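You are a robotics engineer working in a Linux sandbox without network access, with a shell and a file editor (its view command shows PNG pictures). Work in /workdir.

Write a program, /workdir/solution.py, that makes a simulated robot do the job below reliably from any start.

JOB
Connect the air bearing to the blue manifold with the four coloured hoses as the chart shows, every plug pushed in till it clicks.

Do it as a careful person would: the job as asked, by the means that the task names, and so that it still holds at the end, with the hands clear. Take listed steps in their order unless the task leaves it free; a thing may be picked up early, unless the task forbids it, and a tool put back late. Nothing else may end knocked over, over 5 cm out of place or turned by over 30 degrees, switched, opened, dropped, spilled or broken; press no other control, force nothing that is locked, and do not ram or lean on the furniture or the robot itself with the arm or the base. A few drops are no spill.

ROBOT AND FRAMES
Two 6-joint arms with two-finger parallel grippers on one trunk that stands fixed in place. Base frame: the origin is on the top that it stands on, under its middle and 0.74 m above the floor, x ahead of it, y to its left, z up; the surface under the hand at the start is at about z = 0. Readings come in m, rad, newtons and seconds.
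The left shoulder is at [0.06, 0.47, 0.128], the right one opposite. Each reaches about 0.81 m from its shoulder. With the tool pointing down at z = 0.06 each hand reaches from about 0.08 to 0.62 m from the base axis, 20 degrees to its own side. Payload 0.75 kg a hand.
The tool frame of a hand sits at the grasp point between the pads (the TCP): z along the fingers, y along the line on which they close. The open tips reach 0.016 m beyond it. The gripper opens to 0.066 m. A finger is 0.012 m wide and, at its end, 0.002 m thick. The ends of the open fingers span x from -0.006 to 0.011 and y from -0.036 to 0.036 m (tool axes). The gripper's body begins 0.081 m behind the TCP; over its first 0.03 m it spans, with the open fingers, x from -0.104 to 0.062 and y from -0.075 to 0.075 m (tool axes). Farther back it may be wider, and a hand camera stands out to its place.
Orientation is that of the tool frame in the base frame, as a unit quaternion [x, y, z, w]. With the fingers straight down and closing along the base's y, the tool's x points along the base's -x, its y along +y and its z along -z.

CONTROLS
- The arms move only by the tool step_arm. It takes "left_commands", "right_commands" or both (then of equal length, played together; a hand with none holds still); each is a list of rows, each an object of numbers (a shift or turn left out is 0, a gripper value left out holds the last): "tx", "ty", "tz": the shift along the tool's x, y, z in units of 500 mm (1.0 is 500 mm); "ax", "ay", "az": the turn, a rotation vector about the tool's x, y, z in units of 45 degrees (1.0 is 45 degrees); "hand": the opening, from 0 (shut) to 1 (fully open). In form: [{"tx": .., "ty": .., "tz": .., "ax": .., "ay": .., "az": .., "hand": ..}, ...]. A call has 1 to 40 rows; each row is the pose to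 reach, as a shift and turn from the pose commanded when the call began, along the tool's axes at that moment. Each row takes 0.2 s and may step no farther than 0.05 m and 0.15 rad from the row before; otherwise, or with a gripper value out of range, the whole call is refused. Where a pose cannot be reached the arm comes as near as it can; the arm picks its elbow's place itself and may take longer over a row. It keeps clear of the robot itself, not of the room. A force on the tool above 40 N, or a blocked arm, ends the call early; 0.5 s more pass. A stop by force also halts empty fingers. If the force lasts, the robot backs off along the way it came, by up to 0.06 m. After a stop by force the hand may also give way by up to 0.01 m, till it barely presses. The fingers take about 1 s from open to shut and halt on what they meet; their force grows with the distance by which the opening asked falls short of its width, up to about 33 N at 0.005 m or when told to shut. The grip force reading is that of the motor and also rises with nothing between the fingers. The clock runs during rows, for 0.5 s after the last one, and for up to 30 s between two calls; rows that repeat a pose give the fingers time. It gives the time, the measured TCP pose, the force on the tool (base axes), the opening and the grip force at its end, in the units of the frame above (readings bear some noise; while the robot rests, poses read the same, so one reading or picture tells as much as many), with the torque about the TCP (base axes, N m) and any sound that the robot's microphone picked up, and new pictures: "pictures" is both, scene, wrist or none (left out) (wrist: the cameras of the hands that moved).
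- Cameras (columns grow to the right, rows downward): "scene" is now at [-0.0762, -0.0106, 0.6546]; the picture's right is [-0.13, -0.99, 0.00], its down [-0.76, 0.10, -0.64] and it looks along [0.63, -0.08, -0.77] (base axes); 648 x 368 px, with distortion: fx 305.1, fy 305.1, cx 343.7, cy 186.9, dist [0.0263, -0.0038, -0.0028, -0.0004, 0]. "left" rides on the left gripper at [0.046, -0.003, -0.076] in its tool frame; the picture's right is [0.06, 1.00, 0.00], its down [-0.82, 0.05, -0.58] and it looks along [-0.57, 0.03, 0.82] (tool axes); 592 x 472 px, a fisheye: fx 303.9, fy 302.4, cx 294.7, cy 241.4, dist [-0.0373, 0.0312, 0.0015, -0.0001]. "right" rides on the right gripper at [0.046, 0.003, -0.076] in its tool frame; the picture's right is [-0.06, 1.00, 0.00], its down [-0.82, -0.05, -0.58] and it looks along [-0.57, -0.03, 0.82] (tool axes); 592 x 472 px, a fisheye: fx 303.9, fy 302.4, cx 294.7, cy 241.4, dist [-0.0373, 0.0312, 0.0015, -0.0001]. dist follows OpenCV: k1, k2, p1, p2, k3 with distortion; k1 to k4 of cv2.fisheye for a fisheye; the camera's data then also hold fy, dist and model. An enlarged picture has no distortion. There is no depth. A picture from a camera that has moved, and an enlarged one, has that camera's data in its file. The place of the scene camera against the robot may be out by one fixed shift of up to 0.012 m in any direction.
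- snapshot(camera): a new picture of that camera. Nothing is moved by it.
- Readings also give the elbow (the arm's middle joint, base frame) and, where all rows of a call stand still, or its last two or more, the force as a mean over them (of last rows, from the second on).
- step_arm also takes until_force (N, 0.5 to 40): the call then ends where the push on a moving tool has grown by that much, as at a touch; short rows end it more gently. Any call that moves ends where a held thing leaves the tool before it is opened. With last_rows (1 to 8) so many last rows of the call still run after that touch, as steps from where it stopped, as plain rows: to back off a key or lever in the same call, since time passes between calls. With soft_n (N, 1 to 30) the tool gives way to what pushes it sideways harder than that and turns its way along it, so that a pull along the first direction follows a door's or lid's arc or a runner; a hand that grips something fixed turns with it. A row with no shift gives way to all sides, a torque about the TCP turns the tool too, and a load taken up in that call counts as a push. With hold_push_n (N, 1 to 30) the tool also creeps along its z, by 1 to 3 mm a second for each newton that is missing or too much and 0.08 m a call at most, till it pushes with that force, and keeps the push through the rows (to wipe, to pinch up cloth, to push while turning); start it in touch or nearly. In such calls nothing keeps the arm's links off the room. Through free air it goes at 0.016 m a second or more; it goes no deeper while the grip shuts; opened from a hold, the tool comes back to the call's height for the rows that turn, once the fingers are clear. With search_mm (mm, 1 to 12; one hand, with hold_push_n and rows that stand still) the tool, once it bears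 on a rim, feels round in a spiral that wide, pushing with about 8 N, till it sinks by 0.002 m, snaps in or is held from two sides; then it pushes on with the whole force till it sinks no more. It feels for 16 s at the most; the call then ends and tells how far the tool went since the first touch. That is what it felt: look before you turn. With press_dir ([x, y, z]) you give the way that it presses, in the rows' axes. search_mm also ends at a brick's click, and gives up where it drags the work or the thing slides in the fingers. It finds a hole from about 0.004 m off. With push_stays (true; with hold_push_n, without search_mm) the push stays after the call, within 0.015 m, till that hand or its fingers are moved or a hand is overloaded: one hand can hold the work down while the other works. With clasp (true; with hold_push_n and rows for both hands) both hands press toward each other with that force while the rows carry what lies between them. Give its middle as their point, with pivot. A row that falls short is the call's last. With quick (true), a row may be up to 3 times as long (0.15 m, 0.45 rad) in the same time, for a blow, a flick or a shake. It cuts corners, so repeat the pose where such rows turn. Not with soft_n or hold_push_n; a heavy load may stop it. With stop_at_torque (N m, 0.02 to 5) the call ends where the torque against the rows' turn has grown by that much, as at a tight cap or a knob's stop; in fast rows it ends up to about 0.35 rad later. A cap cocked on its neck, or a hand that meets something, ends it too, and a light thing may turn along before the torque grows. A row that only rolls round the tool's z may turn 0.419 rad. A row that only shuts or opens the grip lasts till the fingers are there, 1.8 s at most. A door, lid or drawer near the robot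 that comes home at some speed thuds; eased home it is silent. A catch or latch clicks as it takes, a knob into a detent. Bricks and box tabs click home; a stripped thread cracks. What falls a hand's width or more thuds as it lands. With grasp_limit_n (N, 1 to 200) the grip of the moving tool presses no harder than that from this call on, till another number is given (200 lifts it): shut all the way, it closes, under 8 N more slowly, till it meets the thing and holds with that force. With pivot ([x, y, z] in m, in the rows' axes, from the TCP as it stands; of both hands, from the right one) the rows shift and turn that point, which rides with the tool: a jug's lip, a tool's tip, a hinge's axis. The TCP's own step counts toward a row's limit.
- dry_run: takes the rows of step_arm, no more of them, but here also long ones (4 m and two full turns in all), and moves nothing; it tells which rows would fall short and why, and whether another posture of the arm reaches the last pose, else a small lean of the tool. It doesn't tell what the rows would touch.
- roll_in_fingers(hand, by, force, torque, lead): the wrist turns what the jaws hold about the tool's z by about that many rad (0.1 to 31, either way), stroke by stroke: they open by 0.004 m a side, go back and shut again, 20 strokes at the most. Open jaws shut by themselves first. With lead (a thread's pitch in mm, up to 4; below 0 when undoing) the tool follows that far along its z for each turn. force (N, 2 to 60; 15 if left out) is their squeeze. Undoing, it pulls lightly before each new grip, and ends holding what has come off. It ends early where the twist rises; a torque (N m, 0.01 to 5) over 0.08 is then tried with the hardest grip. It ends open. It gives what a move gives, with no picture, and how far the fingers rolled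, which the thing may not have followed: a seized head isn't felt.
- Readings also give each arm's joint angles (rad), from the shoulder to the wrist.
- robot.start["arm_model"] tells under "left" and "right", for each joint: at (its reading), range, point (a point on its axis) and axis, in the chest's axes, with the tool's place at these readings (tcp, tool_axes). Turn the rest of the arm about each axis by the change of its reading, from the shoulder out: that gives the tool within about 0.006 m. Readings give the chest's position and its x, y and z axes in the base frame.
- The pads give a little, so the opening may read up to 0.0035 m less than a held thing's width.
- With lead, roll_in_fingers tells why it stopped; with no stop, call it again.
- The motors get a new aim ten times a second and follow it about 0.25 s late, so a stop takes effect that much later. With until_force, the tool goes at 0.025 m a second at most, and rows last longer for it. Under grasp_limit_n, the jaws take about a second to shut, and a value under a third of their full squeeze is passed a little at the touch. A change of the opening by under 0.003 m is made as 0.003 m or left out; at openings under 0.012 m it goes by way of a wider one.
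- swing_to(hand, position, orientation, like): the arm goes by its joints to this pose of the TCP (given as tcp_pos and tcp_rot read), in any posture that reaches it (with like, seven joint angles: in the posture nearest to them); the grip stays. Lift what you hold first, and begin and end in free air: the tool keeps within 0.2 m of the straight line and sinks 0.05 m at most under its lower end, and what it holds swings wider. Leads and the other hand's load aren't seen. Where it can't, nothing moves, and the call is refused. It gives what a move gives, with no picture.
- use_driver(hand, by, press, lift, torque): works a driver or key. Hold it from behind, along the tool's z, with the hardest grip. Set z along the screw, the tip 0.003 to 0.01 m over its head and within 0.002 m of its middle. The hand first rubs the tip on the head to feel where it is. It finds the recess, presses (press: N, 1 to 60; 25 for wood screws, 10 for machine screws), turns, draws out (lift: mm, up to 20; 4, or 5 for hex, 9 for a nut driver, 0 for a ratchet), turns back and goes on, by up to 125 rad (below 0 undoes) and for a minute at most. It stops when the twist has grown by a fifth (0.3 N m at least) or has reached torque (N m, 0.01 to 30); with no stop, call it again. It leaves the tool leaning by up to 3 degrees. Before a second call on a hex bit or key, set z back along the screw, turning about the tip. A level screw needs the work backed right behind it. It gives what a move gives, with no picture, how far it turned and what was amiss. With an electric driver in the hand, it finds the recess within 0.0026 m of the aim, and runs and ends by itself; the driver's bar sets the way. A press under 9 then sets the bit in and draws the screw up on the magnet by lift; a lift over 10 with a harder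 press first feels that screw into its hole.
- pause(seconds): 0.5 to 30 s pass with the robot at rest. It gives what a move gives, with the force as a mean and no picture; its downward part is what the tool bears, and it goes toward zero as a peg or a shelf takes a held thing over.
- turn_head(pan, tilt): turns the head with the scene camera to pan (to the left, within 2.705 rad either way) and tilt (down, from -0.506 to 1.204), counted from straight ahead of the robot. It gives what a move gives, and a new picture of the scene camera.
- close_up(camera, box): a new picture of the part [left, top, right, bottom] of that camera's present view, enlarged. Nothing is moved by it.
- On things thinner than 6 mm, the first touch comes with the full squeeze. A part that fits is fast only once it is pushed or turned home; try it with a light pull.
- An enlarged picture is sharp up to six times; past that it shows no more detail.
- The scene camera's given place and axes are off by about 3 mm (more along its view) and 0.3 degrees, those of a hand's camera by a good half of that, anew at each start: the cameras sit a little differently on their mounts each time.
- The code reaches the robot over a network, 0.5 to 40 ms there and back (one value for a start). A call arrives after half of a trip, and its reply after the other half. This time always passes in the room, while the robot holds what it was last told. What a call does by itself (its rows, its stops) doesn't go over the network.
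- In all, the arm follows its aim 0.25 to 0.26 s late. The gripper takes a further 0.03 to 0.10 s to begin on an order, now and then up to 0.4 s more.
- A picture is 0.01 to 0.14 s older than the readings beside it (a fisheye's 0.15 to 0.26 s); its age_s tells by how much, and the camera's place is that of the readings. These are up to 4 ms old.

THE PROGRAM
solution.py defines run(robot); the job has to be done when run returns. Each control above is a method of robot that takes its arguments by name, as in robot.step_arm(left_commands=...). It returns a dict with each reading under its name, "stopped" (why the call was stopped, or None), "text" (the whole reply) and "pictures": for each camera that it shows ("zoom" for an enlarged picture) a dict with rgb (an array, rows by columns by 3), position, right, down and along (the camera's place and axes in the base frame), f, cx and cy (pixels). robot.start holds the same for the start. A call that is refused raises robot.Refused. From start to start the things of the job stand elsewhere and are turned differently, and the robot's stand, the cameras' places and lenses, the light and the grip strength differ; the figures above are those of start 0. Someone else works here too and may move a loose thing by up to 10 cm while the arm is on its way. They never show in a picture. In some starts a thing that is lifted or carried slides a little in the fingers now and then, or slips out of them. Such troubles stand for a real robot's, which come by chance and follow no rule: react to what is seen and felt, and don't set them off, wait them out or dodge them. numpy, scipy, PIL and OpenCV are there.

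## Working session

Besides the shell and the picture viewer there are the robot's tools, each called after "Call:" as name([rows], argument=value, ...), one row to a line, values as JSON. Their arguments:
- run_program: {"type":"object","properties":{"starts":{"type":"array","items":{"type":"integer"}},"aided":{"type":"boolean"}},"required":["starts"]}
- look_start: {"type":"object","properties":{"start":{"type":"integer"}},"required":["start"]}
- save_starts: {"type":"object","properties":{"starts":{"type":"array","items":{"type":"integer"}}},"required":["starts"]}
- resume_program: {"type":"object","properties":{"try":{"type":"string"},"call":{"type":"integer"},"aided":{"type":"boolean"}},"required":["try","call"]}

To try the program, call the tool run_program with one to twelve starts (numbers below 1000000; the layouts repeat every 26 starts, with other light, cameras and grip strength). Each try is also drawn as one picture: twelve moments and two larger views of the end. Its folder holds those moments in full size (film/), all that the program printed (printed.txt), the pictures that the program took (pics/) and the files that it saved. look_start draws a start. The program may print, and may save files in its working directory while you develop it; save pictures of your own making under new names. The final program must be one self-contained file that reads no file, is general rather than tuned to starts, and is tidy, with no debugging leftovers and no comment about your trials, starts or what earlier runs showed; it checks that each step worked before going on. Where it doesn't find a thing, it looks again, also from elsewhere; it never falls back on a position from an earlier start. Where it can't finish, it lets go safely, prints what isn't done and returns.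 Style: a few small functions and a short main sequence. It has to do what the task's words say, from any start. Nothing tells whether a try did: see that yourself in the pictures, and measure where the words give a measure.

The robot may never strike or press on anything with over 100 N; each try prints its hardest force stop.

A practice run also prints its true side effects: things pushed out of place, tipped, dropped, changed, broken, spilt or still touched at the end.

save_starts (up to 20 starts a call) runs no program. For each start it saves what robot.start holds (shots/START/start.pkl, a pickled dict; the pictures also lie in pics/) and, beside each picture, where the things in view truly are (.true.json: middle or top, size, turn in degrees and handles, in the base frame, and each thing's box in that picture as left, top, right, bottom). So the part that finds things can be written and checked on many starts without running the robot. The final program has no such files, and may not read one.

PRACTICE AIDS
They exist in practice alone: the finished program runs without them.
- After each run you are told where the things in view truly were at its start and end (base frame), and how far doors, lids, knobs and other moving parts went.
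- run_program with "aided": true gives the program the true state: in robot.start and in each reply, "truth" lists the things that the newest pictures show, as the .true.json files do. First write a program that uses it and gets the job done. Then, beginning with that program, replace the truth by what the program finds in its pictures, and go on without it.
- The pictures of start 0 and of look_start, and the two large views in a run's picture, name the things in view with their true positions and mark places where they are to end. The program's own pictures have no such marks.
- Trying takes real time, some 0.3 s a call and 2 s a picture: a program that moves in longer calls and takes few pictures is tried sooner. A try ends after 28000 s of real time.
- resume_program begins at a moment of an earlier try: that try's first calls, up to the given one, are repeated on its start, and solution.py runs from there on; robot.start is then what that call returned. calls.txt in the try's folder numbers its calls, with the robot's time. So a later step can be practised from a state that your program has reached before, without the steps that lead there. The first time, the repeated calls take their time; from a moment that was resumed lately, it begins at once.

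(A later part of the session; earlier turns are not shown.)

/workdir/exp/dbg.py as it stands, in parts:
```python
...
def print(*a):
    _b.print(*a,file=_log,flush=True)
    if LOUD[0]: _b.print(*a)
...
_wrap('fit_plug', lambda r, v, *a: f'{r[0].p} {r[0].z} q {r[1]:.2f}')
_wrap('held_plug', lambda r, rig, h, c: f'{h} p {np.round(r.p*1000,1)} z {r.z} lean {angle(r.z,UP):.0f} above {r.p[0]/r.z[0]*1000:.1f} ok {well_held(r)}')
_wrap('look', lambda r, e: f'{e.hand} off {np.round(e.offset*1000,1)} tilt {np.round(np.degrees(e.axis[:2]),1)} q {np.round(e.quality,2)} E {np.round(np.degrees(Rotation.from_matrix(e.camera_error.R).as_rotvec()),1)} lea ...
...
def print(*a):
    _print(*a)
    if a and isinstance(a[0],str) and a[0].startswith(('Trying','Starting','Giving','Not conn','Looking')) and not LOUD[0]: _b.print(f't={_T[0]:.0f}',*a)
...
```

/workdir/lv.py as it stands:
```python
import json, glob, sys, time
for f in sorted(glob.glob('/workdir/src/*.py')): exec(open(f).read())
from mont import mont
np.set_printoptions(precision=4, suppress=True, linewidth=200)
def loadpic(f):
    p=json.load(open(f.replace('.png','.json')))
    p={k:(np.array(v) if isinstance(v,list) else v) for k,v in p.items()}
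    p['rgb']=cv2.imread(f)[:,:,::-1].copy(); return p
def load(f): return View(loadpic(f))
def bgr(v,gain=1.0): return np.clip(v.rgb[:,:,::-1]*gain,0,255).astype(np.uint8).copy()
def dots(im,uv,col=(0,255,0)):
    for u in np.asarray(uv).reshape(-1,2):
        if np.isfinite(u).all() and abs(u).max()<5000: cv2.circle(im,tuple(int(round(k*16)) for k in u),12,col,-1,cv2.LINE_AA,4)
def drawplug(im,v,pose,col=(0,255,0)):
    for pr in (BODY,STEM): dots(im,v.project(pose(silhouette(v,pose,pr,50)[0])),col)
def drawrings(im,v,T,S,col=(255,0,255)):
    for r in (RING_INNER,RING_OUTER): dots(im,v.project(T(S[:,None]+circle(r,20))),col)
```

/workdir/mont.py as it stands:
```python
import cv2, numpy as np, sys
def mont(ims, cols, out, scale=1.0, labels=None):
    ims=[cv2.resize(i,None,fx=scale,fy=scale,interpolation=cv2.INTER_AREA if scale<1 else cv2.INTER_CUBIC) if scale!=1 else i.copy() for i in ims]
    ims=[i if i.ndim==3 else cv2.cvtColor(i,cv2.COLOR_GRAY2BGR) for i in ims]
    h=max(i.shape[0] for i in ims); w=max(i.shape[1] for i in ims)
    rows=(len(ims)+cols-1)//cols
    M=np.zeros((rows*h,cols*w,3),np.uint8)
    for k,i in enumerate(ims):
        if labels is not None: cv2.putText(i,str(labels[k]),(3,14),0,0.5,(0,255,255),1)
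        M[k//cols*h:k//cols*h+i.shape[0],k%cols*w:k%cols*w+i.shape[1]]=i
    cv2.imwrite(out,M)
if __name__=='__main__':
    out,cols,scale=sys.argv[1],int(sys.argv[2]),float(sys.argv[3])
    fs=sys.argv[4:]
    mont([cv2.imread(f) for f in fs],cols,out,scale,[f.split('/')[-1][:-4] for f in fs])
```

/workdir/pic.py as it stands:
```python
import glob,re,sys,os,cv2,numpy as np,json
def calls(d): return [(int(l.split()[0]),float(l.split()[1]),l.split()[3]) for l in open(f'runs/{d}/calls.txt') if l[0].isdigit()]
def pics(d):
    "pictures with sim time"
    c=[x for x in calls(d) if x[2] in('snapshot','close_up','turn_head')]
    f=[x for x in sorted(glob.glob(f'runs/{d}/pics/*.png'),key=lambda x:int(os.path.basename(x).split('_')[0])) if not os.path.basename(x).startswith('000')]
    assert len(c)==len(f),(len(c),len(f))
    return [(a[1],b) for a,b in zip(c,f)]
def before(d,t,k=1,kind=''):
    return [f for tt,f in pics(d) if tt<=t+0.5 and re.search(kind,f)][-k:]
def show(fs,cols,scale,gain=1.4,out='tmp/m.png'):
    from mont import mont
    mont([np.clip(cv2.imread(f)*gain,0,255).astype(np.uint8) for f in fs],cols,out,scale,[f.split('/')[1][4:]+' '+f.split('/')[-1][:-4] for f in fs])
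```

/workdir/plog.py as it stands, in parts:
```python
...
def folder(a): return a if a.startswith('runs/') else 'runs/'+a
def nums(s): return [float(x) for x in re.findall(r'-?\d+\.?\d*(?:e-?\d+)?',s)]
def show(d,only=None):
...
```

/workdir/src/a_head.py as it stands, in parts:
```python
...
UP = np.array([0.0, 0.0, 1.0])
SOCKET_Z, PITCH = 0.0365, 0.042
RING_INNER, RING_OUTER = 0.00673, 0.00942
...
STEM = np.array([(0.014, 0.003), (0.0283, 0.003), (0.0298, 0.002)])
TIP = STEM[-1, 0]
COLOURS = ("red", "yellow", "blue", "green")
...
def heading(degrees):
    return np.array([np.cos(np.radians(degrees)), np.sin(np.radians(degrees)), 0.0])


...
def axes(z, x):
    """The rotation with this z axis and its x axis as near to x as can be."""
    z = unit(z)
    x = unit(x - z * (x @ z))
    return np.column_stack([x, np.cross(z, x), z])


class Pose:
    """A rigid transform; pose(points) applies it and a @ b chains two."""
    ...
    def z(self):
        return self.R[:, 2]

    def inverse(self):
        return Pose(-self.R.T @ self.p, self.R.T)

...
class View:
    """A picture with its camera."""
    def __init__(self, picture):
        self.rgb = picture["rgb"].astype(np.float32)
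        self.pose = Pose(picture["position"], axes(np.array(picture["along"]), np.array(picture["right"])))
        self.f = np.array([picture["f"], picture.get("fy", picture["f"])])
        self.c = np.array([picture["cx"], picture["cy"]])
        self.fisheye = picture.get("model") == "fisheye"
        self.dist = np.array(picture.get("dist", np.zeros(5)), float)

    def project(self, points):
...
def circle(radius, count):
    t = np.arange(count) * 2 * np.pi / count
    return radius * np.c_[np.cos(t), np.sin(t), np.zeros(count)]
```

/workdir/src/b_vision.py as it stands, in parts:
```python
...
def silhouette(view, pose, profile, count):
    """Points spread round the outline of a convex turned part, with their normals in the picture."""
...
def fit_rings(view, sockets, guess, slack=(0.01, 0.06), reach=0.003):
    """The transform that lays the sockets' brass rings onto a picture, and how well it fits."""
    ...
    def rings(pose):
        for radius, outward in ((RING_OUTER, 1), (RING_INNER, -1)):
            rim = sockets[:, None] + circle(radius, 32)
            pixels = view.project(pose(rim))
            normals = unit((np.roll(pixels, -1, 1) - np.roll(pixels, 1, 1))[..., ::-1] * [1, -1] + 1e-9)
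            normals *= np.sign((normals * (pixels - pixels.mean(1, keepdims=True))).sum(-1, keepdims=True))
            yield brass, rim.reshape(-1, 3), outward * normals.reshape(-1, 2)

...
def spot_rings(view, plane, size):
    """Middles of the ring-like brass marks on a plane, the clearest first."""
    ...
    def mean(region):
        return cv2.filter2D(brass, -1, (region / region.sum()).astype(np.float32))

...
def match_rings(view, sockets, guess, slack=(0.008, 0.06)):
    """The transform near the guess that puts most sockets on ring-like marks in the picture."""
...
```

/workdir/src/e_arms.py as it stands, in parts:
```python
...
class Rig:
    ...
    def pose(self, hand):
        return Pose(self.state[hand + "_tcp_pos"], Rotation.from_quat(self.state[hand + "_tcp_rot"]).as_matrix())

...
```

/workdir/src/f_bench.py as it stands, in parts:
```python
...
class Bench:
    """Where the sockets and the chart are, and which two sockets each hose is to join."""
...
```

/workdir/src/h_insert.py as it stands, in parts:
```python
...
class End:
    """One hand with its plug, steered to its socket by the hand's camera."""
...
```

```bash
cd /workdir && cat > seqs.py <<'EOF'
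"""Sequences of socket looks from logged runs, with tool poses."""
import pickle,re,ast
from lv import *
import pic
def nums(s): return [float(x) for x in re.findall(r'-?\d+\.?\d*(?:e-?\d+)?',s)]
def cam_in_tool(start,hand):
    s=pickle.load(open(f'shots/{start%26}/start.pkl','rb'))
    T=Pose(s[hand+'_tcp_pos'],Rotation.from_quat(s[hand+'_tcp_rot']).as_matrix())
    return T.inverse()@View(s['pictures'][hand]).pose
def sequences(d):
    start=int(d.split('start')[1]); L=open(f'runs/{d}/log.txt').read().split('\n')
    P=[f for t,f in pic.pics(d)]; T=[t for t,f in pic.pics(d)]
    J=[json.load(open(f.replace('.png','.json'))) for f in P]
    iz=[i for i,(f,j) in enumerate(zip(P,J)) if 'zoom' in f and j['position'][2]<0.2]
    looks=[l for l in L if l.split()[:1]==['look']]
    assert len(iz)==len(looks),(len(iz),len(looks))
    out=[];cur={};k=0;held={};F={}
    for l in L:
        w=l.split()
        if not w: continue
        if w[0]=='survey':
            far=ast.literal_eval(l[l.index('[['):]); plan=ast.literal_eval(l[l.index('{'):l.index('}')+1])
            S=np.array([[[x-PITCH*i,y,z] for i in range(4)] for x,y,z in far])
        if w[0]=='=====': col=w[1]
        if w[0]=='held_plug':
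            n=nums(l); held[w[1]]=Pose(np.array(n[:3])/1000,axes(np.array(n[3:6]),heading(90))); cur.pop(w[1],None)
        if w[0]=='press': F[w[1]]=nums(l)[4]
        if w[0]=='look':
            h=w[1]; i=iz[k]; k+=1
            if h not in cur:
                fish=load(P[i-1]); z=load(P[i]); assert fish.fisheye
                cur[h]=dict(run=d,hand=h,colour=col,held=held[h],S=S,plan=plan,fish=P[i-1],cam=cam_in_tool(start,h),zoom_in_tool=cam_in_tool(start,h)@fish.pose.inverse()@z.pose,looks=[],t=T[i])
                out.append(cur[h]); F[h]=0
            cur[h]['looks'].append((P[i],nums(l),F[h]))
    return out
if __name__=='__main__':
    A=[s for k in range(8) for s in sequences(f'028_start{k}')]
    for i,s in enumerate(A): print(i,s['run'],s['hand'],s['colour'],s['t'],len(s['looks']))
EOF
python3 seqs.py | column -c 200
```

```text
bash: column: command not found
Exception ignored on flushing sys.stdout:
BrokenPipeError: [Errno 32] Broken pipe
```

```bash
cd /workdir && python3 seqs.py | sed 's/028_start//' | paste - - - - 
cat > t14.py <<'EOF'
from seqs import *
A=[s for k in range(8) for s in sequences(f'028_start{k}')]
pickle.dump([{k:(v if not isinstance(v,Pose) else (v.p,v.R)) for k,v in s.items()} for s in A],open('tmp/seqs.pkl','wb'))
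EOF
python3 t14.py
```

```text
0 0 left red 53.8 13	1 0 right red 63.2 14	2 0 left yellow 180.0 13	3 0 right yellow 190.6 11
4 0 left blue 373.0 13	5 0 right blue 384.7 16	6 0 left green 479.7 13	7 0 right green 497.8 14
8 1 left red 57.5 13	9 1 right red 68.7 13	10 1 left yellow 184.1 14	11 1 right yellow 195.6 13
12 1 left blue 281.3 7	13 1 right blue 295.3 8	14 2 left yellow 407.8 15	15 2 right yellow 419.6 10
16 2 left blue 509.3 9	17 2 right blue 521.4 4	18 2 left blue 557.3 9	19 2 right blue 570.4 3
20 2 left blue 639.0 16	21 2 right blue 653.2 13	22 2 left green 758.8 9	23 2 right green 770.3 4
24 3 left red 58.8 12	25 3 right red 70.4 14	26 3 left yellow 164.5 13	27 3 right yellow 176.2 11
28 3 left blue 270.8 8	29 3 right blue 281.6 8	30 4 left red 115.6 12	31 4 right red 127.7 16
32 4 left yellow 227.1 16	33 4 right yellow 247.1 14	34 4 left blue 352.4 8	35 4 right blue 367.3 10
36 5 left red 55.0 12	37 5 right red 64.3 12	38 5 left yellow 154.1 12	39 5 right yellow 164.8 10
40 5 left blue 252.0 12	41 5 right blue 261.6 11	42 5 left green 353.9 4	43 5 left green 387.2 12
44 5 right green 403.8 11	45 6 left red 55.9 12	46 6 right red 68.5 16	47 6 left yellow 162.0 13
48 6 right yellow 174.0 15	49 6 left blue 270.4 9	50 6 right blue 280.9 9	51 7 left red 52.2 14
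52 7 right red 63.4 13	53 7 left yellow 154.6 13	54 7 right yellow 164.1 11	55 7 left blue 254.7 14
56 7 right blue 266.4 10	57 7 left green 351.8 13	58 7 right green 363.2 12	
```

```bash
cd /workdir && cat > rp.py <<'EOF'
"""Offline replay of End.look."""
import pickle
from lv import *
def seqs(f='tmp/seqs.pkl'):
    A=pickle.load(open(f,'rb'))
    for s in A:
        for k in ('held','cam','zoom_in_tool'): s[k]=Pose(*s[k])
    return A
class FakeRig:
    def __init__(s,q): s.q=q; s.k=0; s.state={}
    def look(s,hand,box=None):
        if box is None: return load(s.q['fish'])
        s.view=load(s.q['looks'][s.k][0]); return s.view
    def pose(s,hand): return load(s.q['looks'][s.k][0]).pose@s.q['zoom_in_tool'].inverse()
class FakeBench:
    def __init__(s,q): s.sockets=q['S']; s.plan=q['plan']; s.done=list(COLOURS[:COLOURS.index(q['colour'])])
    socket=Bench.socket
    if q_done:=None: pass
def start(q):
    rig=FakeRig(q); b=FakeBench(q)
    if q['run']=='028_start2': b.done=[c for c in b.done if c!='red']
    return rig,End(rig,b,q['hand'],q['colour'],q['held'])
EOF
sed -i '/q_done/d' rp.py
cat > t15.py <<'EOF'
from rp import *
A=seqs(); ims=[];names=[]
for i,ks in ((29,(0,2,3,7)),(17,(0,1,2,3)),(23,(0,1,2,3))):
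    rig,e=start(A[i])
    for k in range(max(ks)+1):
        rig.k=k; e.look()
        if k in ks:
            v=rig.view; im=bgr(v,1.4); err=v.pose@e.camera_error@v.pose.inverse()
            drawrings(im,v,err,e.rings); drawplug(im,v,rig.pose(0)@e.plug); ims.append(im); names.append(f'{i}.{k} {np.round(e.offset*1000)}')
print(im.shape)
mont(ims,4,'tmp/m.png',0.8,names)
EOF
python3 t15.py
```

```text
(592, 592, 3)
```

View /workdir/tmp/m.png

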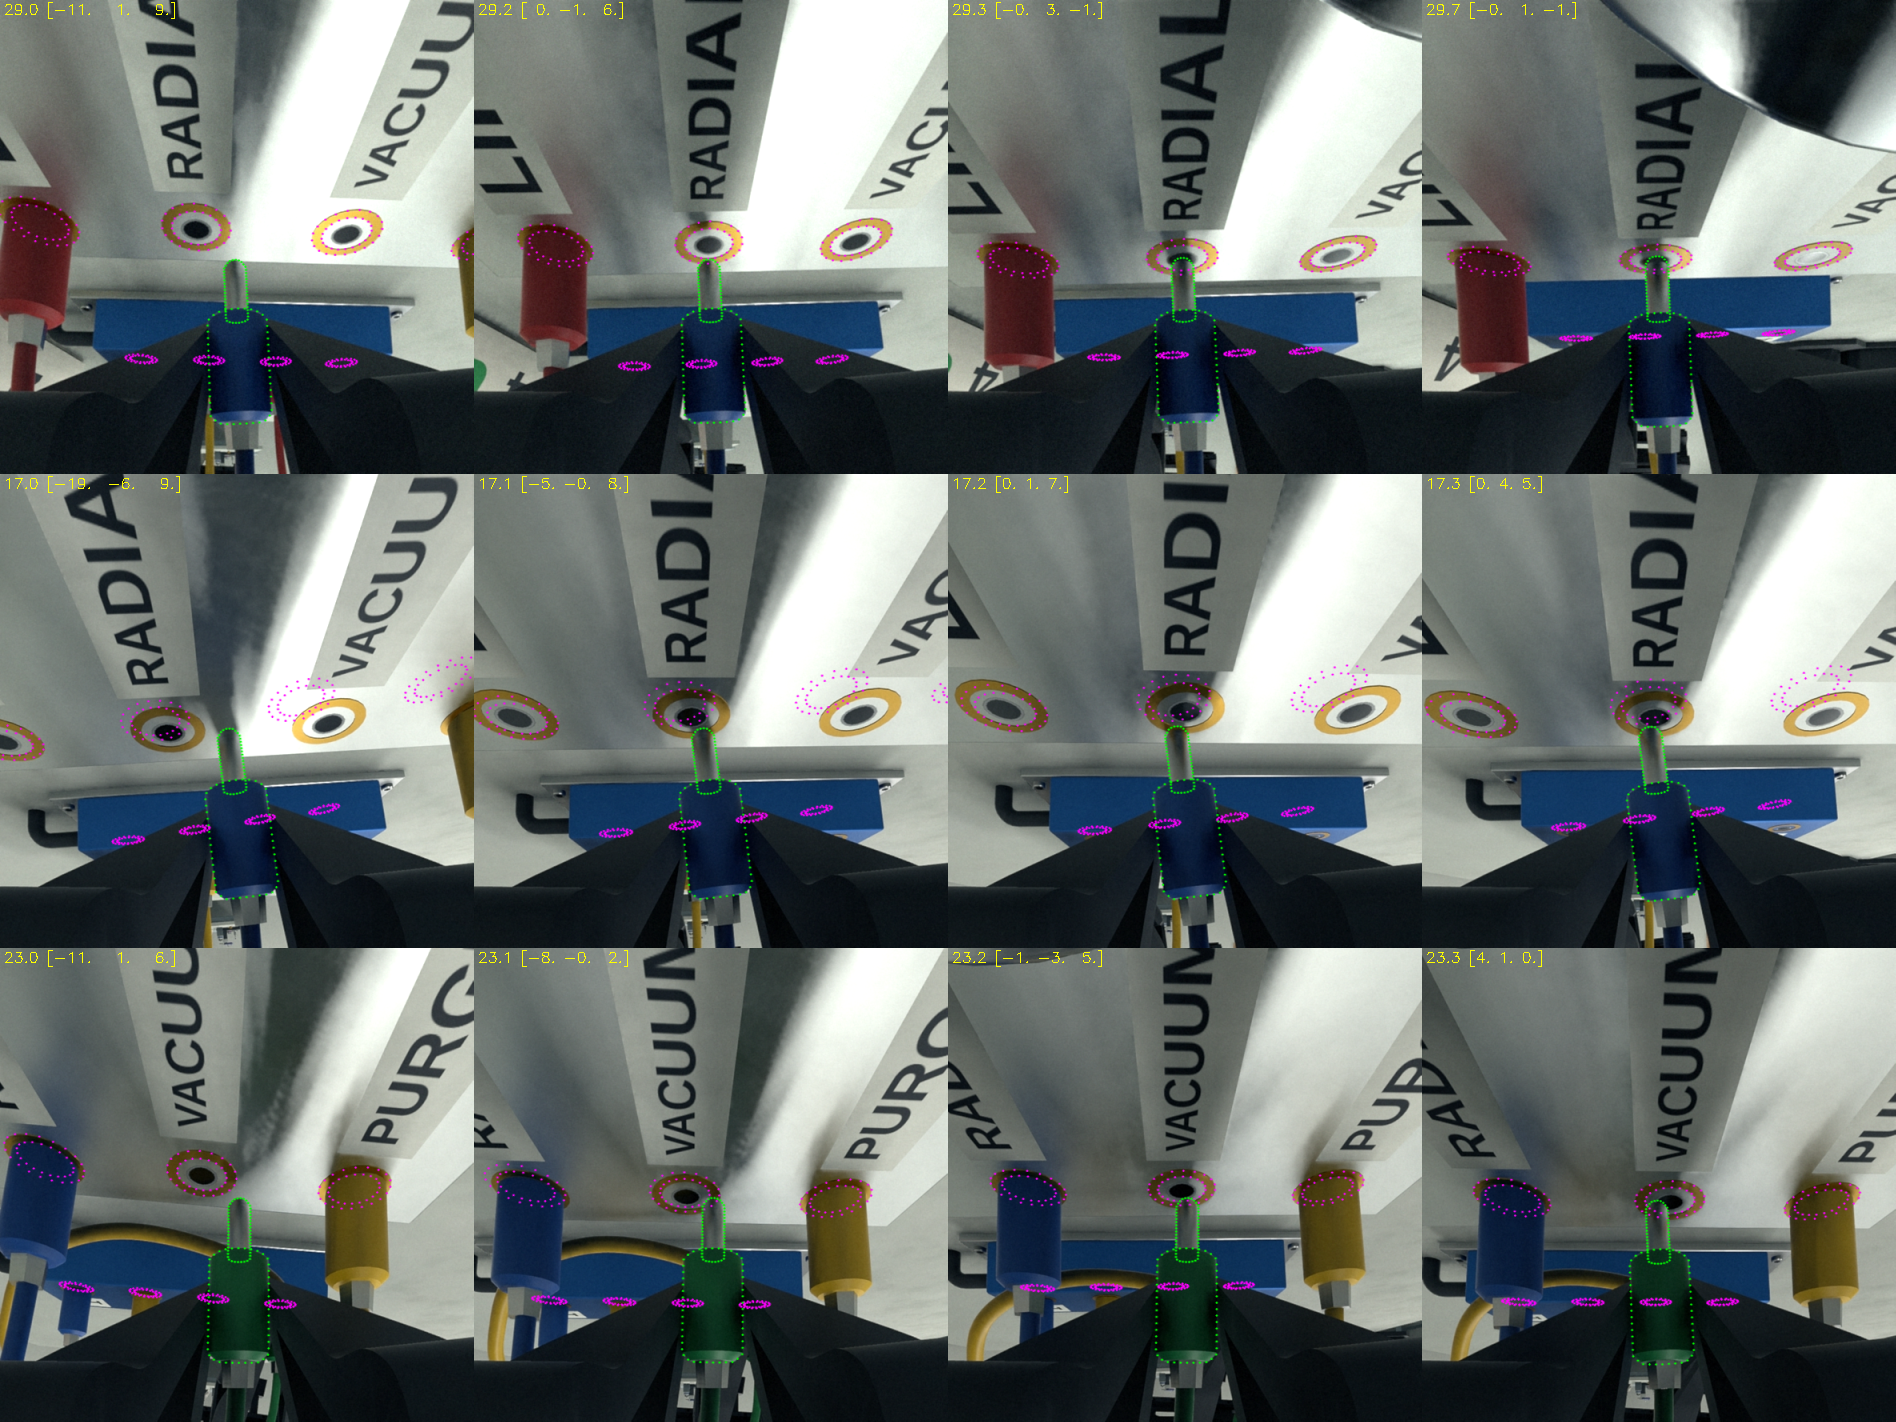

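```bash
cd /workdir && cat > t15.py <<'EOF'
from rp import *
A=seqs(); ims=[];names=[]
for i,ks in ((29,(3,4,7)),(35,(3,4,5,6,7)),(42,(3,)),(48,(3,5,6))):
    rig,e=start(A[i])
    for k in range(max(ks)+1):
        rig.k=k; e.look()
        if k in ks:
            v=rig.view; im=bgr(v,1.4); err=v.pose@e.camera_error@v.pose.inverse()
            c=v.project(err(e.socket)).astype(int); s=4
            im=cv2.resize(im[c[1]-35:c[1]+45,c[0]-55:c[0]+55],None,fx=s,fy=s,interpolation=cv2.INTER_CUBIC)
            f=lambda P:(v.project(P)-(c-[55,35])+0.5)*s-0.5
            for r in (0.003,RING_INNER,RING_OUTER): dots(im,f(err(e.socket+circle(r,30))),(255,0,255))
            pl=rig.pose(0)@e.plug
            dots(im,f(pl(silhouette(v,pl,STEM,50)[0])),(0,255,0)); dots(im,f(pl(TIP*UP)),(0,0,255))
            ims.append(im); names.append(f'{i}.{k} {np.round(e.offset*1000,1)} F{A[i]["looks"][k][2]:.0f}')
mont(ims,4,'tmp/m.png',1,names)
EOF
python3 t15.py
```

```text
(no output)
```

View /workdir/tmp/m.png

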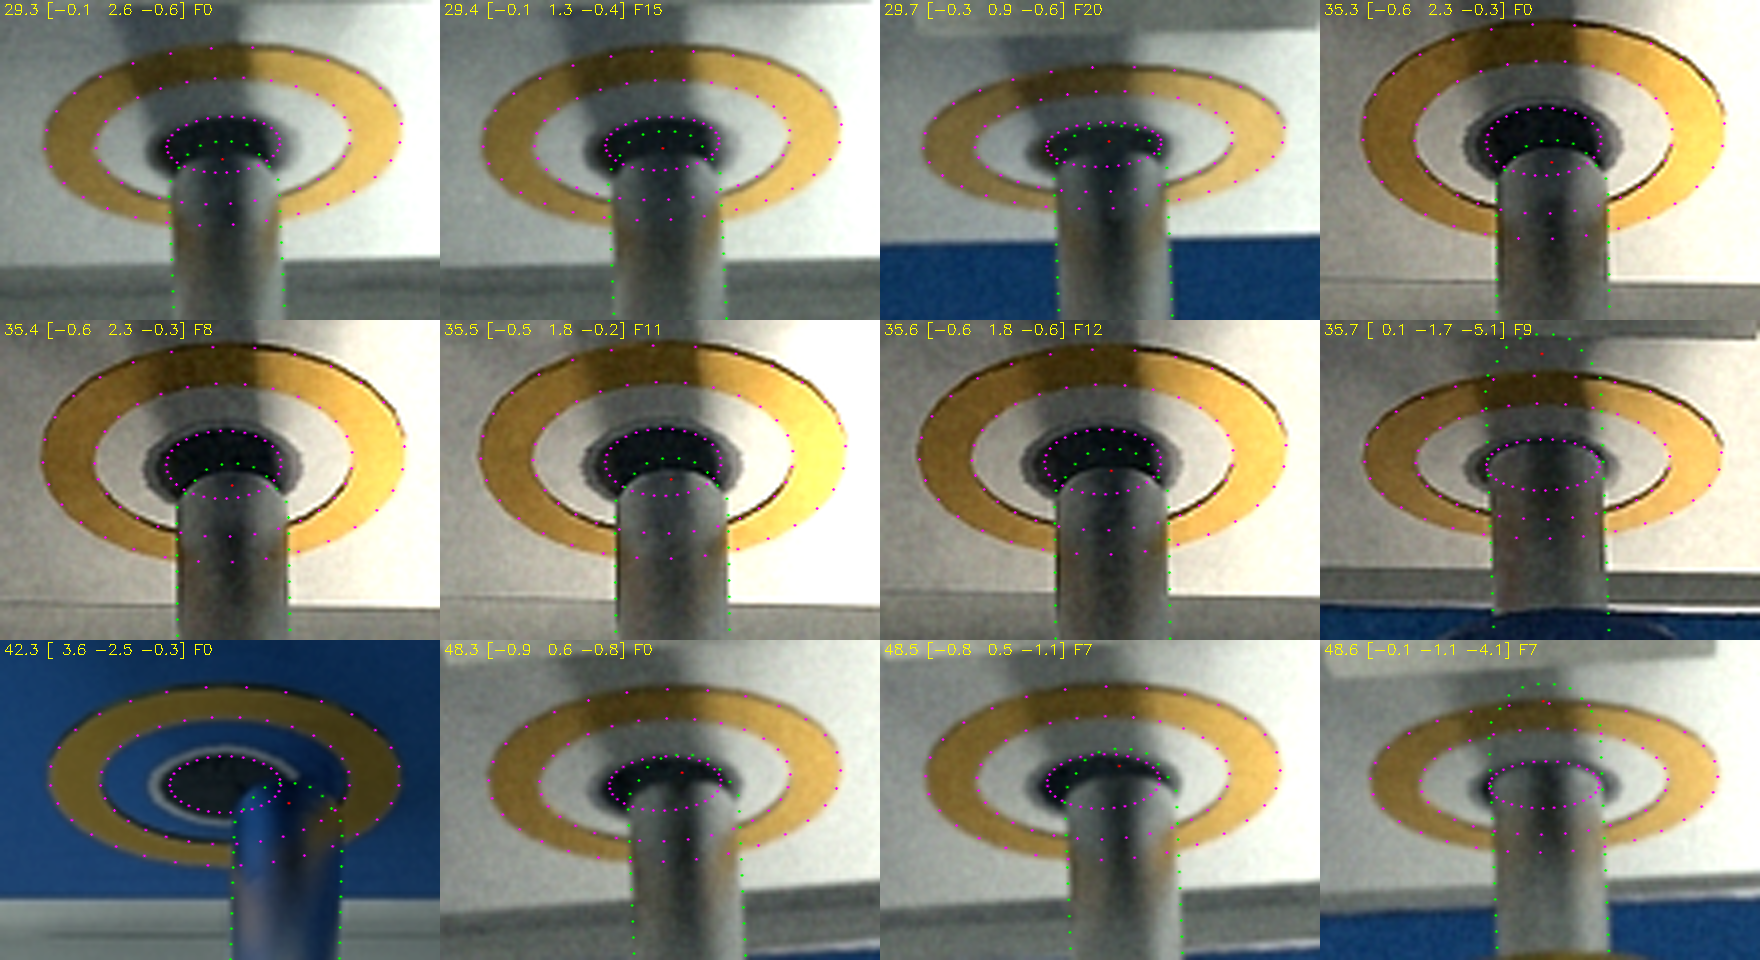

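```bash
cd /workdir && cat > t16.py <<'EOF'
from rp import *
A=seqs()
# ring fits with the error kept in the base frame
R={}
for i,q in enumerate(A):
    rig,e=start(q); t=time.time()
    err=match_rings(load(q['fish']),e.rings,Pose()); out=[]
    first=err
    for k,(f,n,F) in enumerate(q['looks']):
        v=load(f); err,ql=fit_rings(v,e.rings,err); out.append((err.p,err.R,ql))
        if k==0: 
            d=np.linalg.norm(v.project(first(e.rings[:3]))-v.project(err(e.rings[:3])),axis=1)
            print(i,q['hand'],q['colour'],'match vs fit px',d.round(0),'q',round(ql,2),'old',n[6],end=' | ')
    print(' '.join(f'{o[2]*10:.0f}' for o in out))
    R[i]=out
pickle.dump(R,open('tmp/ringfits.pkl','wb'))
EOF
time python3 t16.py
```

```text
0 left red match vs fit px [4. 4. 4.] q 0.33 old 0.37 | 3 2 2 2 2 2 2 2 2 2 1 2 2
1 right red match vs fit px [3. 1. 2.] q 0.47 old 0.48 | 5 5 5 4 4 4 3 3 2 2 2 2 2 2
2 left yellow match vs fit px [0. 2. 1.] q 0.32 old 0.31 | 3 2 2 2 2 2 2 2 2 2 1 1 1
3 right yellow match vs fit px [1. 1. 1.] q 0.43 old 0.42 | 4 4 4 3 4 4 3 2 2 3 2
4 left blue match vs fit px [1. 0. 1.] q 0.29 old 0.27 | 3 2 2 2 2 1 1 1 1 1 1 1 1
5 right blue match vs fit px [1. 0. 1.] q 0.42 old 0.42 | 4 1 4 3 3 3 3 3 2 3 2 2 2 2 1 2
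6 left green match vs fit px [1. 1. 2.] q 0.28 old 0.25 | 3 2 2 1 1 1 1 1 1 1 1 1 1
7 right green match vs fit px [1. 3. 1.] q 0.3 old 0.28 | 3 2 3 2 2 2 2 1 1 1 1 1 1 1
8 left red match vs fit px [1. 1. 1.] q 0.31 old 0.34 | 3 3 3 3 3 3 2 2 3 2 2 2 2
9 right red match vs fit px [1. 1. 1.] q 0.62 old 0.62 | 6 5 5 3 3 3 3 3 3 2 2 2 2
10 left yellow match vs fit px [4. 5. 4.] q 0.28 old 0.27 | 3 3 3 2 2 2 2 2 2 2 2 2 2 2
11 right yellow match vs fit px [3. 1. 1.] q 0.51 old 0.51 | 5 5 4 3 3 2 2 2 2 2 2 2 2
12 left blue match vs fit px [1. 3. 4.] q 0.18 old 0.16 | 2 2 3 1 2 1 1
13 right blue match vs fit px [2. 3. 2.] q 0.52 old 0.52 | 5 4 4 3 2 2 2 2
14 left yellow match vs fit px [0. 2. 1.] q 0.44 old 0.41 | 4 4 4 4 4 3 3 3 3 3 3 3 3 3 3
15 right yellow match vs fit px [3. 1. 5.] q 0.37 old 0.2 | 4 5 5 4 4 3 3 3 3 2
16 left blue match vs fit px [3. 2. 2.] q 0.26 old 0.24 | 3 3 3 2 2 2 2 1 1
17 right blue match vs fit px [ 7.  9. 12.] q 0.04 old 0.04 | 0 1 1 0
18 left blue match vs fit px [2. 3. 3.] q 0.26 old 0.25 | 3 3 3 2 2 2 2 2 2
19 right blue match vs fit px [ 9. 10. 18.] q 0.03 old 0.03 | 0 0 0
20 left blue match vs fit px [5. 5. 6.] q 0.3 old 0.31 | 3 4 3 3 2 2 2 2 2 1 2 1 2 2 2 2
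21 right blue match vs fit px [8. 5. 9.] q 0.38 old 0.36 | 4 3 5 3 2 3 3 3 3 2 3 2 2
22 left green match vs fit px [5. 2. 4.] q 0.39 old 0.42 | 4 4 4 4 4 3 3 3 3
23 right green match vs fit px [ 9. 10.  9.] q 0.12 old 0.14 | 1 1 1 1
24 left red match vs fit px [1. 0. 2.] q 0.58 old 0.53 | 6 4 4 2 2 2 2 2 2 2 3 3
25 right red match vs fit px [1. 1. 3.] q 0.2 old 0.22 | 2 2 2 3 3 3 3 2 1 2 2 2 2 2
26 left yellow match vs fit px [2. 3. 2.] q 0.38 old 0.37 | 4 3 3 2 2 2 2 2 2 2 2 2 2
27 right yellow match vs fit px [2. 1. 3.] q 0.47 old 0.49 | 5 4 5 4 3 3 3 3 3 2 2
28 left blue match vs fit px [3. 2. 1.] q 0.38 old 0.37 | 4 3 3 2 2 1 1 2
29 right blue match vs fit px [2. 3. 1.] q 0.26 old 0.26 | 3 2 2 2 1 2 2 2
30 left red match vs fit px [3. 3. 4.] q 0.41 old 0.44 | 4 2 3 2 2 2 2 2 2 2 2 2
31 right red match vs fit px [2. 1. 1.] q 0.2 old 0.18 | 2 2 5 3 3 3 3 3 3 3 2 2 2 2 2 2
32 left yellow match vs fit px [2. 1. 2.] q 0.3 old 0.29 | 3 2 2 2 2 2 2 2 2 2 2 2 2 2 2 2
33 right yellow match vs fit px [1. 0. 0.] q 0.5 old 0.48 | 5 5 5 4 4 4 3 3 3 3 3 3 3 3
34 left blue match vs fit px [1. 2. 1.] q 0.26 old 0.27 | 3 2 2 2 2 2 2 1
35 right blue match vs fit px [1. 0. 2.] q 0.19 old 0.23 | 2 2 4 4 4 4 4 4 3 3
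36 left red match vs fit px [2. 3. 2.] q 0.59 old 0.52 | 6 3 3 2 3 2 2 2 2 2 2 2
37 right red match vs fit px [2. 1. 2.] q 0.55 old 0.53 | 6 5 4 3 3 3 2 2 2 2 2 2
38 left yellow match vs fit px [2. 1. 3.] q 0.4 old 0.43 | 4 3 3 2 2 2 2 2 2 2 2 2
39 right yellow match vs fit px [2. 1. 1.] q 0.51 old 0.52 | 5 4 4 4 3 3 3 3 3 3
40 left blue match vs fit px [2. 1. 2.] q 0.4 old 0.33 | 4 2 2 2 1 2 1 1 1 1 1 1
41 right blue match vs fit px [1. 0. 2.] q 0.45 old 0.44 | 5 4 4 3 2 3 3 2 2 2 2
42 left green match vs fit px [2. 2. 3.] q 0.31 old 0.34 | 3 2 2 2
43 left green match vs fit px [2. 3. 6.] q 0.33 old 0.32 | 3 2 2 1 1 1 2 1 1 1 1 1
44 right green match vs fit px [1. 2. 1.] q 0.33 old 0.35 | 3 2 2 1 2 2 1 1 1 1 1
45 left red match vs fit px [2. 2. 3.] q 0.55 old 0.57 | 5 5 4 2 2 2 2 2 2 2 2 2
46 right red match vs fit px [2. 1. 4.] q 0.5 old 0.53 | 5 5 5 3 3 3 3 2 3 2 2 2 2 2 2 2
47 left yellow match vs fit px [1. 1. 1.] q 0.46 old 0.48 | 5 4 4 3 2 2 2 2 2 2 2 2 2
48 right yellow match vs fit px [1. 2. 2.] q 0.43 old 0.42 | 4 4 4 3 3 3 3 2 2 2 2 2 2 2 2
49 left blue match vs fit px [2. 1. 0.] q 0.41 old 0.41 | 4 3 3 2 2 2 2 2 1
50 right blue match vs fit px [1. 2. 1.] q 0.39 old 0.42 | 4 3 4 3 2 2 2 2 2
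51 left red match vs fit px [2. 2. 3.] q 0.5 old 0.54 | 5 4 3 3 3 2 2 2 2 2 2 2 2 2
52 right red match vs fit px [2. 1. 1.] q 0.55 old 0.56 | 5 6 5 3 3 3 3 3 2 3 3 3 2
53 left yellow match vs fit px [1. 1. 1.] q 0.35 old 0.33 | 3 3 3 2 2 2 2 2 2 2 2 2 2
54 right yellow match vs fit px [2. 1. 1.] q 0.45 old 0.45 | 5 4 5 3 3 3 3 2 2 2 2
55 left blue match vs fit px [2. 3. 5.] q 0.39 old 0.4 | 4 2 2 1 2 2 2 1 1 1 1 1 1 1
56 right blue match vs fit px [1. 1. 2.] q 0.42 old 0.42 | 4 3 3 2 2 2 2 2 2 2
57 left green match vs fit px [4. 6. 7.] q 0.3 old 0.3 | 3 2 2 1 2 2 1 1 1 1 1 1 1
58 right green match vs fit px [0. 5. 3.] q 0.3 old 0.29 | 3 3 3 1 1 1 1 1 1 1 1 1
real	0m45.087s
user	0m42.880s
sys	0m2.176s
```

```bash
cd /workdir && cat > t15.py <<'EOF'
from rp import *
A=seqs(); ims=[];names=[]
for i in (17,19,23,35):
    q=A[i]; rig,e=start(q); v=load(q['fish']); err=match_rings(v,e.rings,Pose())
    im=bgr(v,1.4); drawrings(im,v,err,e.rings); 
    for p in v.project(spot_rings(v,Pose(e.rings.mean(0)),(0.3,0.3))[:12]): cv2.circle(im,tuple(p.astype(int)),4,(0,255,0),1)
    for p in v.project(e.rings): cv2.circle(im,tuple(p.astype(int)),3,(0,0,255),-1)
    ims.append(im); names.append(str(i))
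mont(ims,2,'tmp/m.png',1.3,names)
EOF
python3 t15.py
```

```text
(no output)
```

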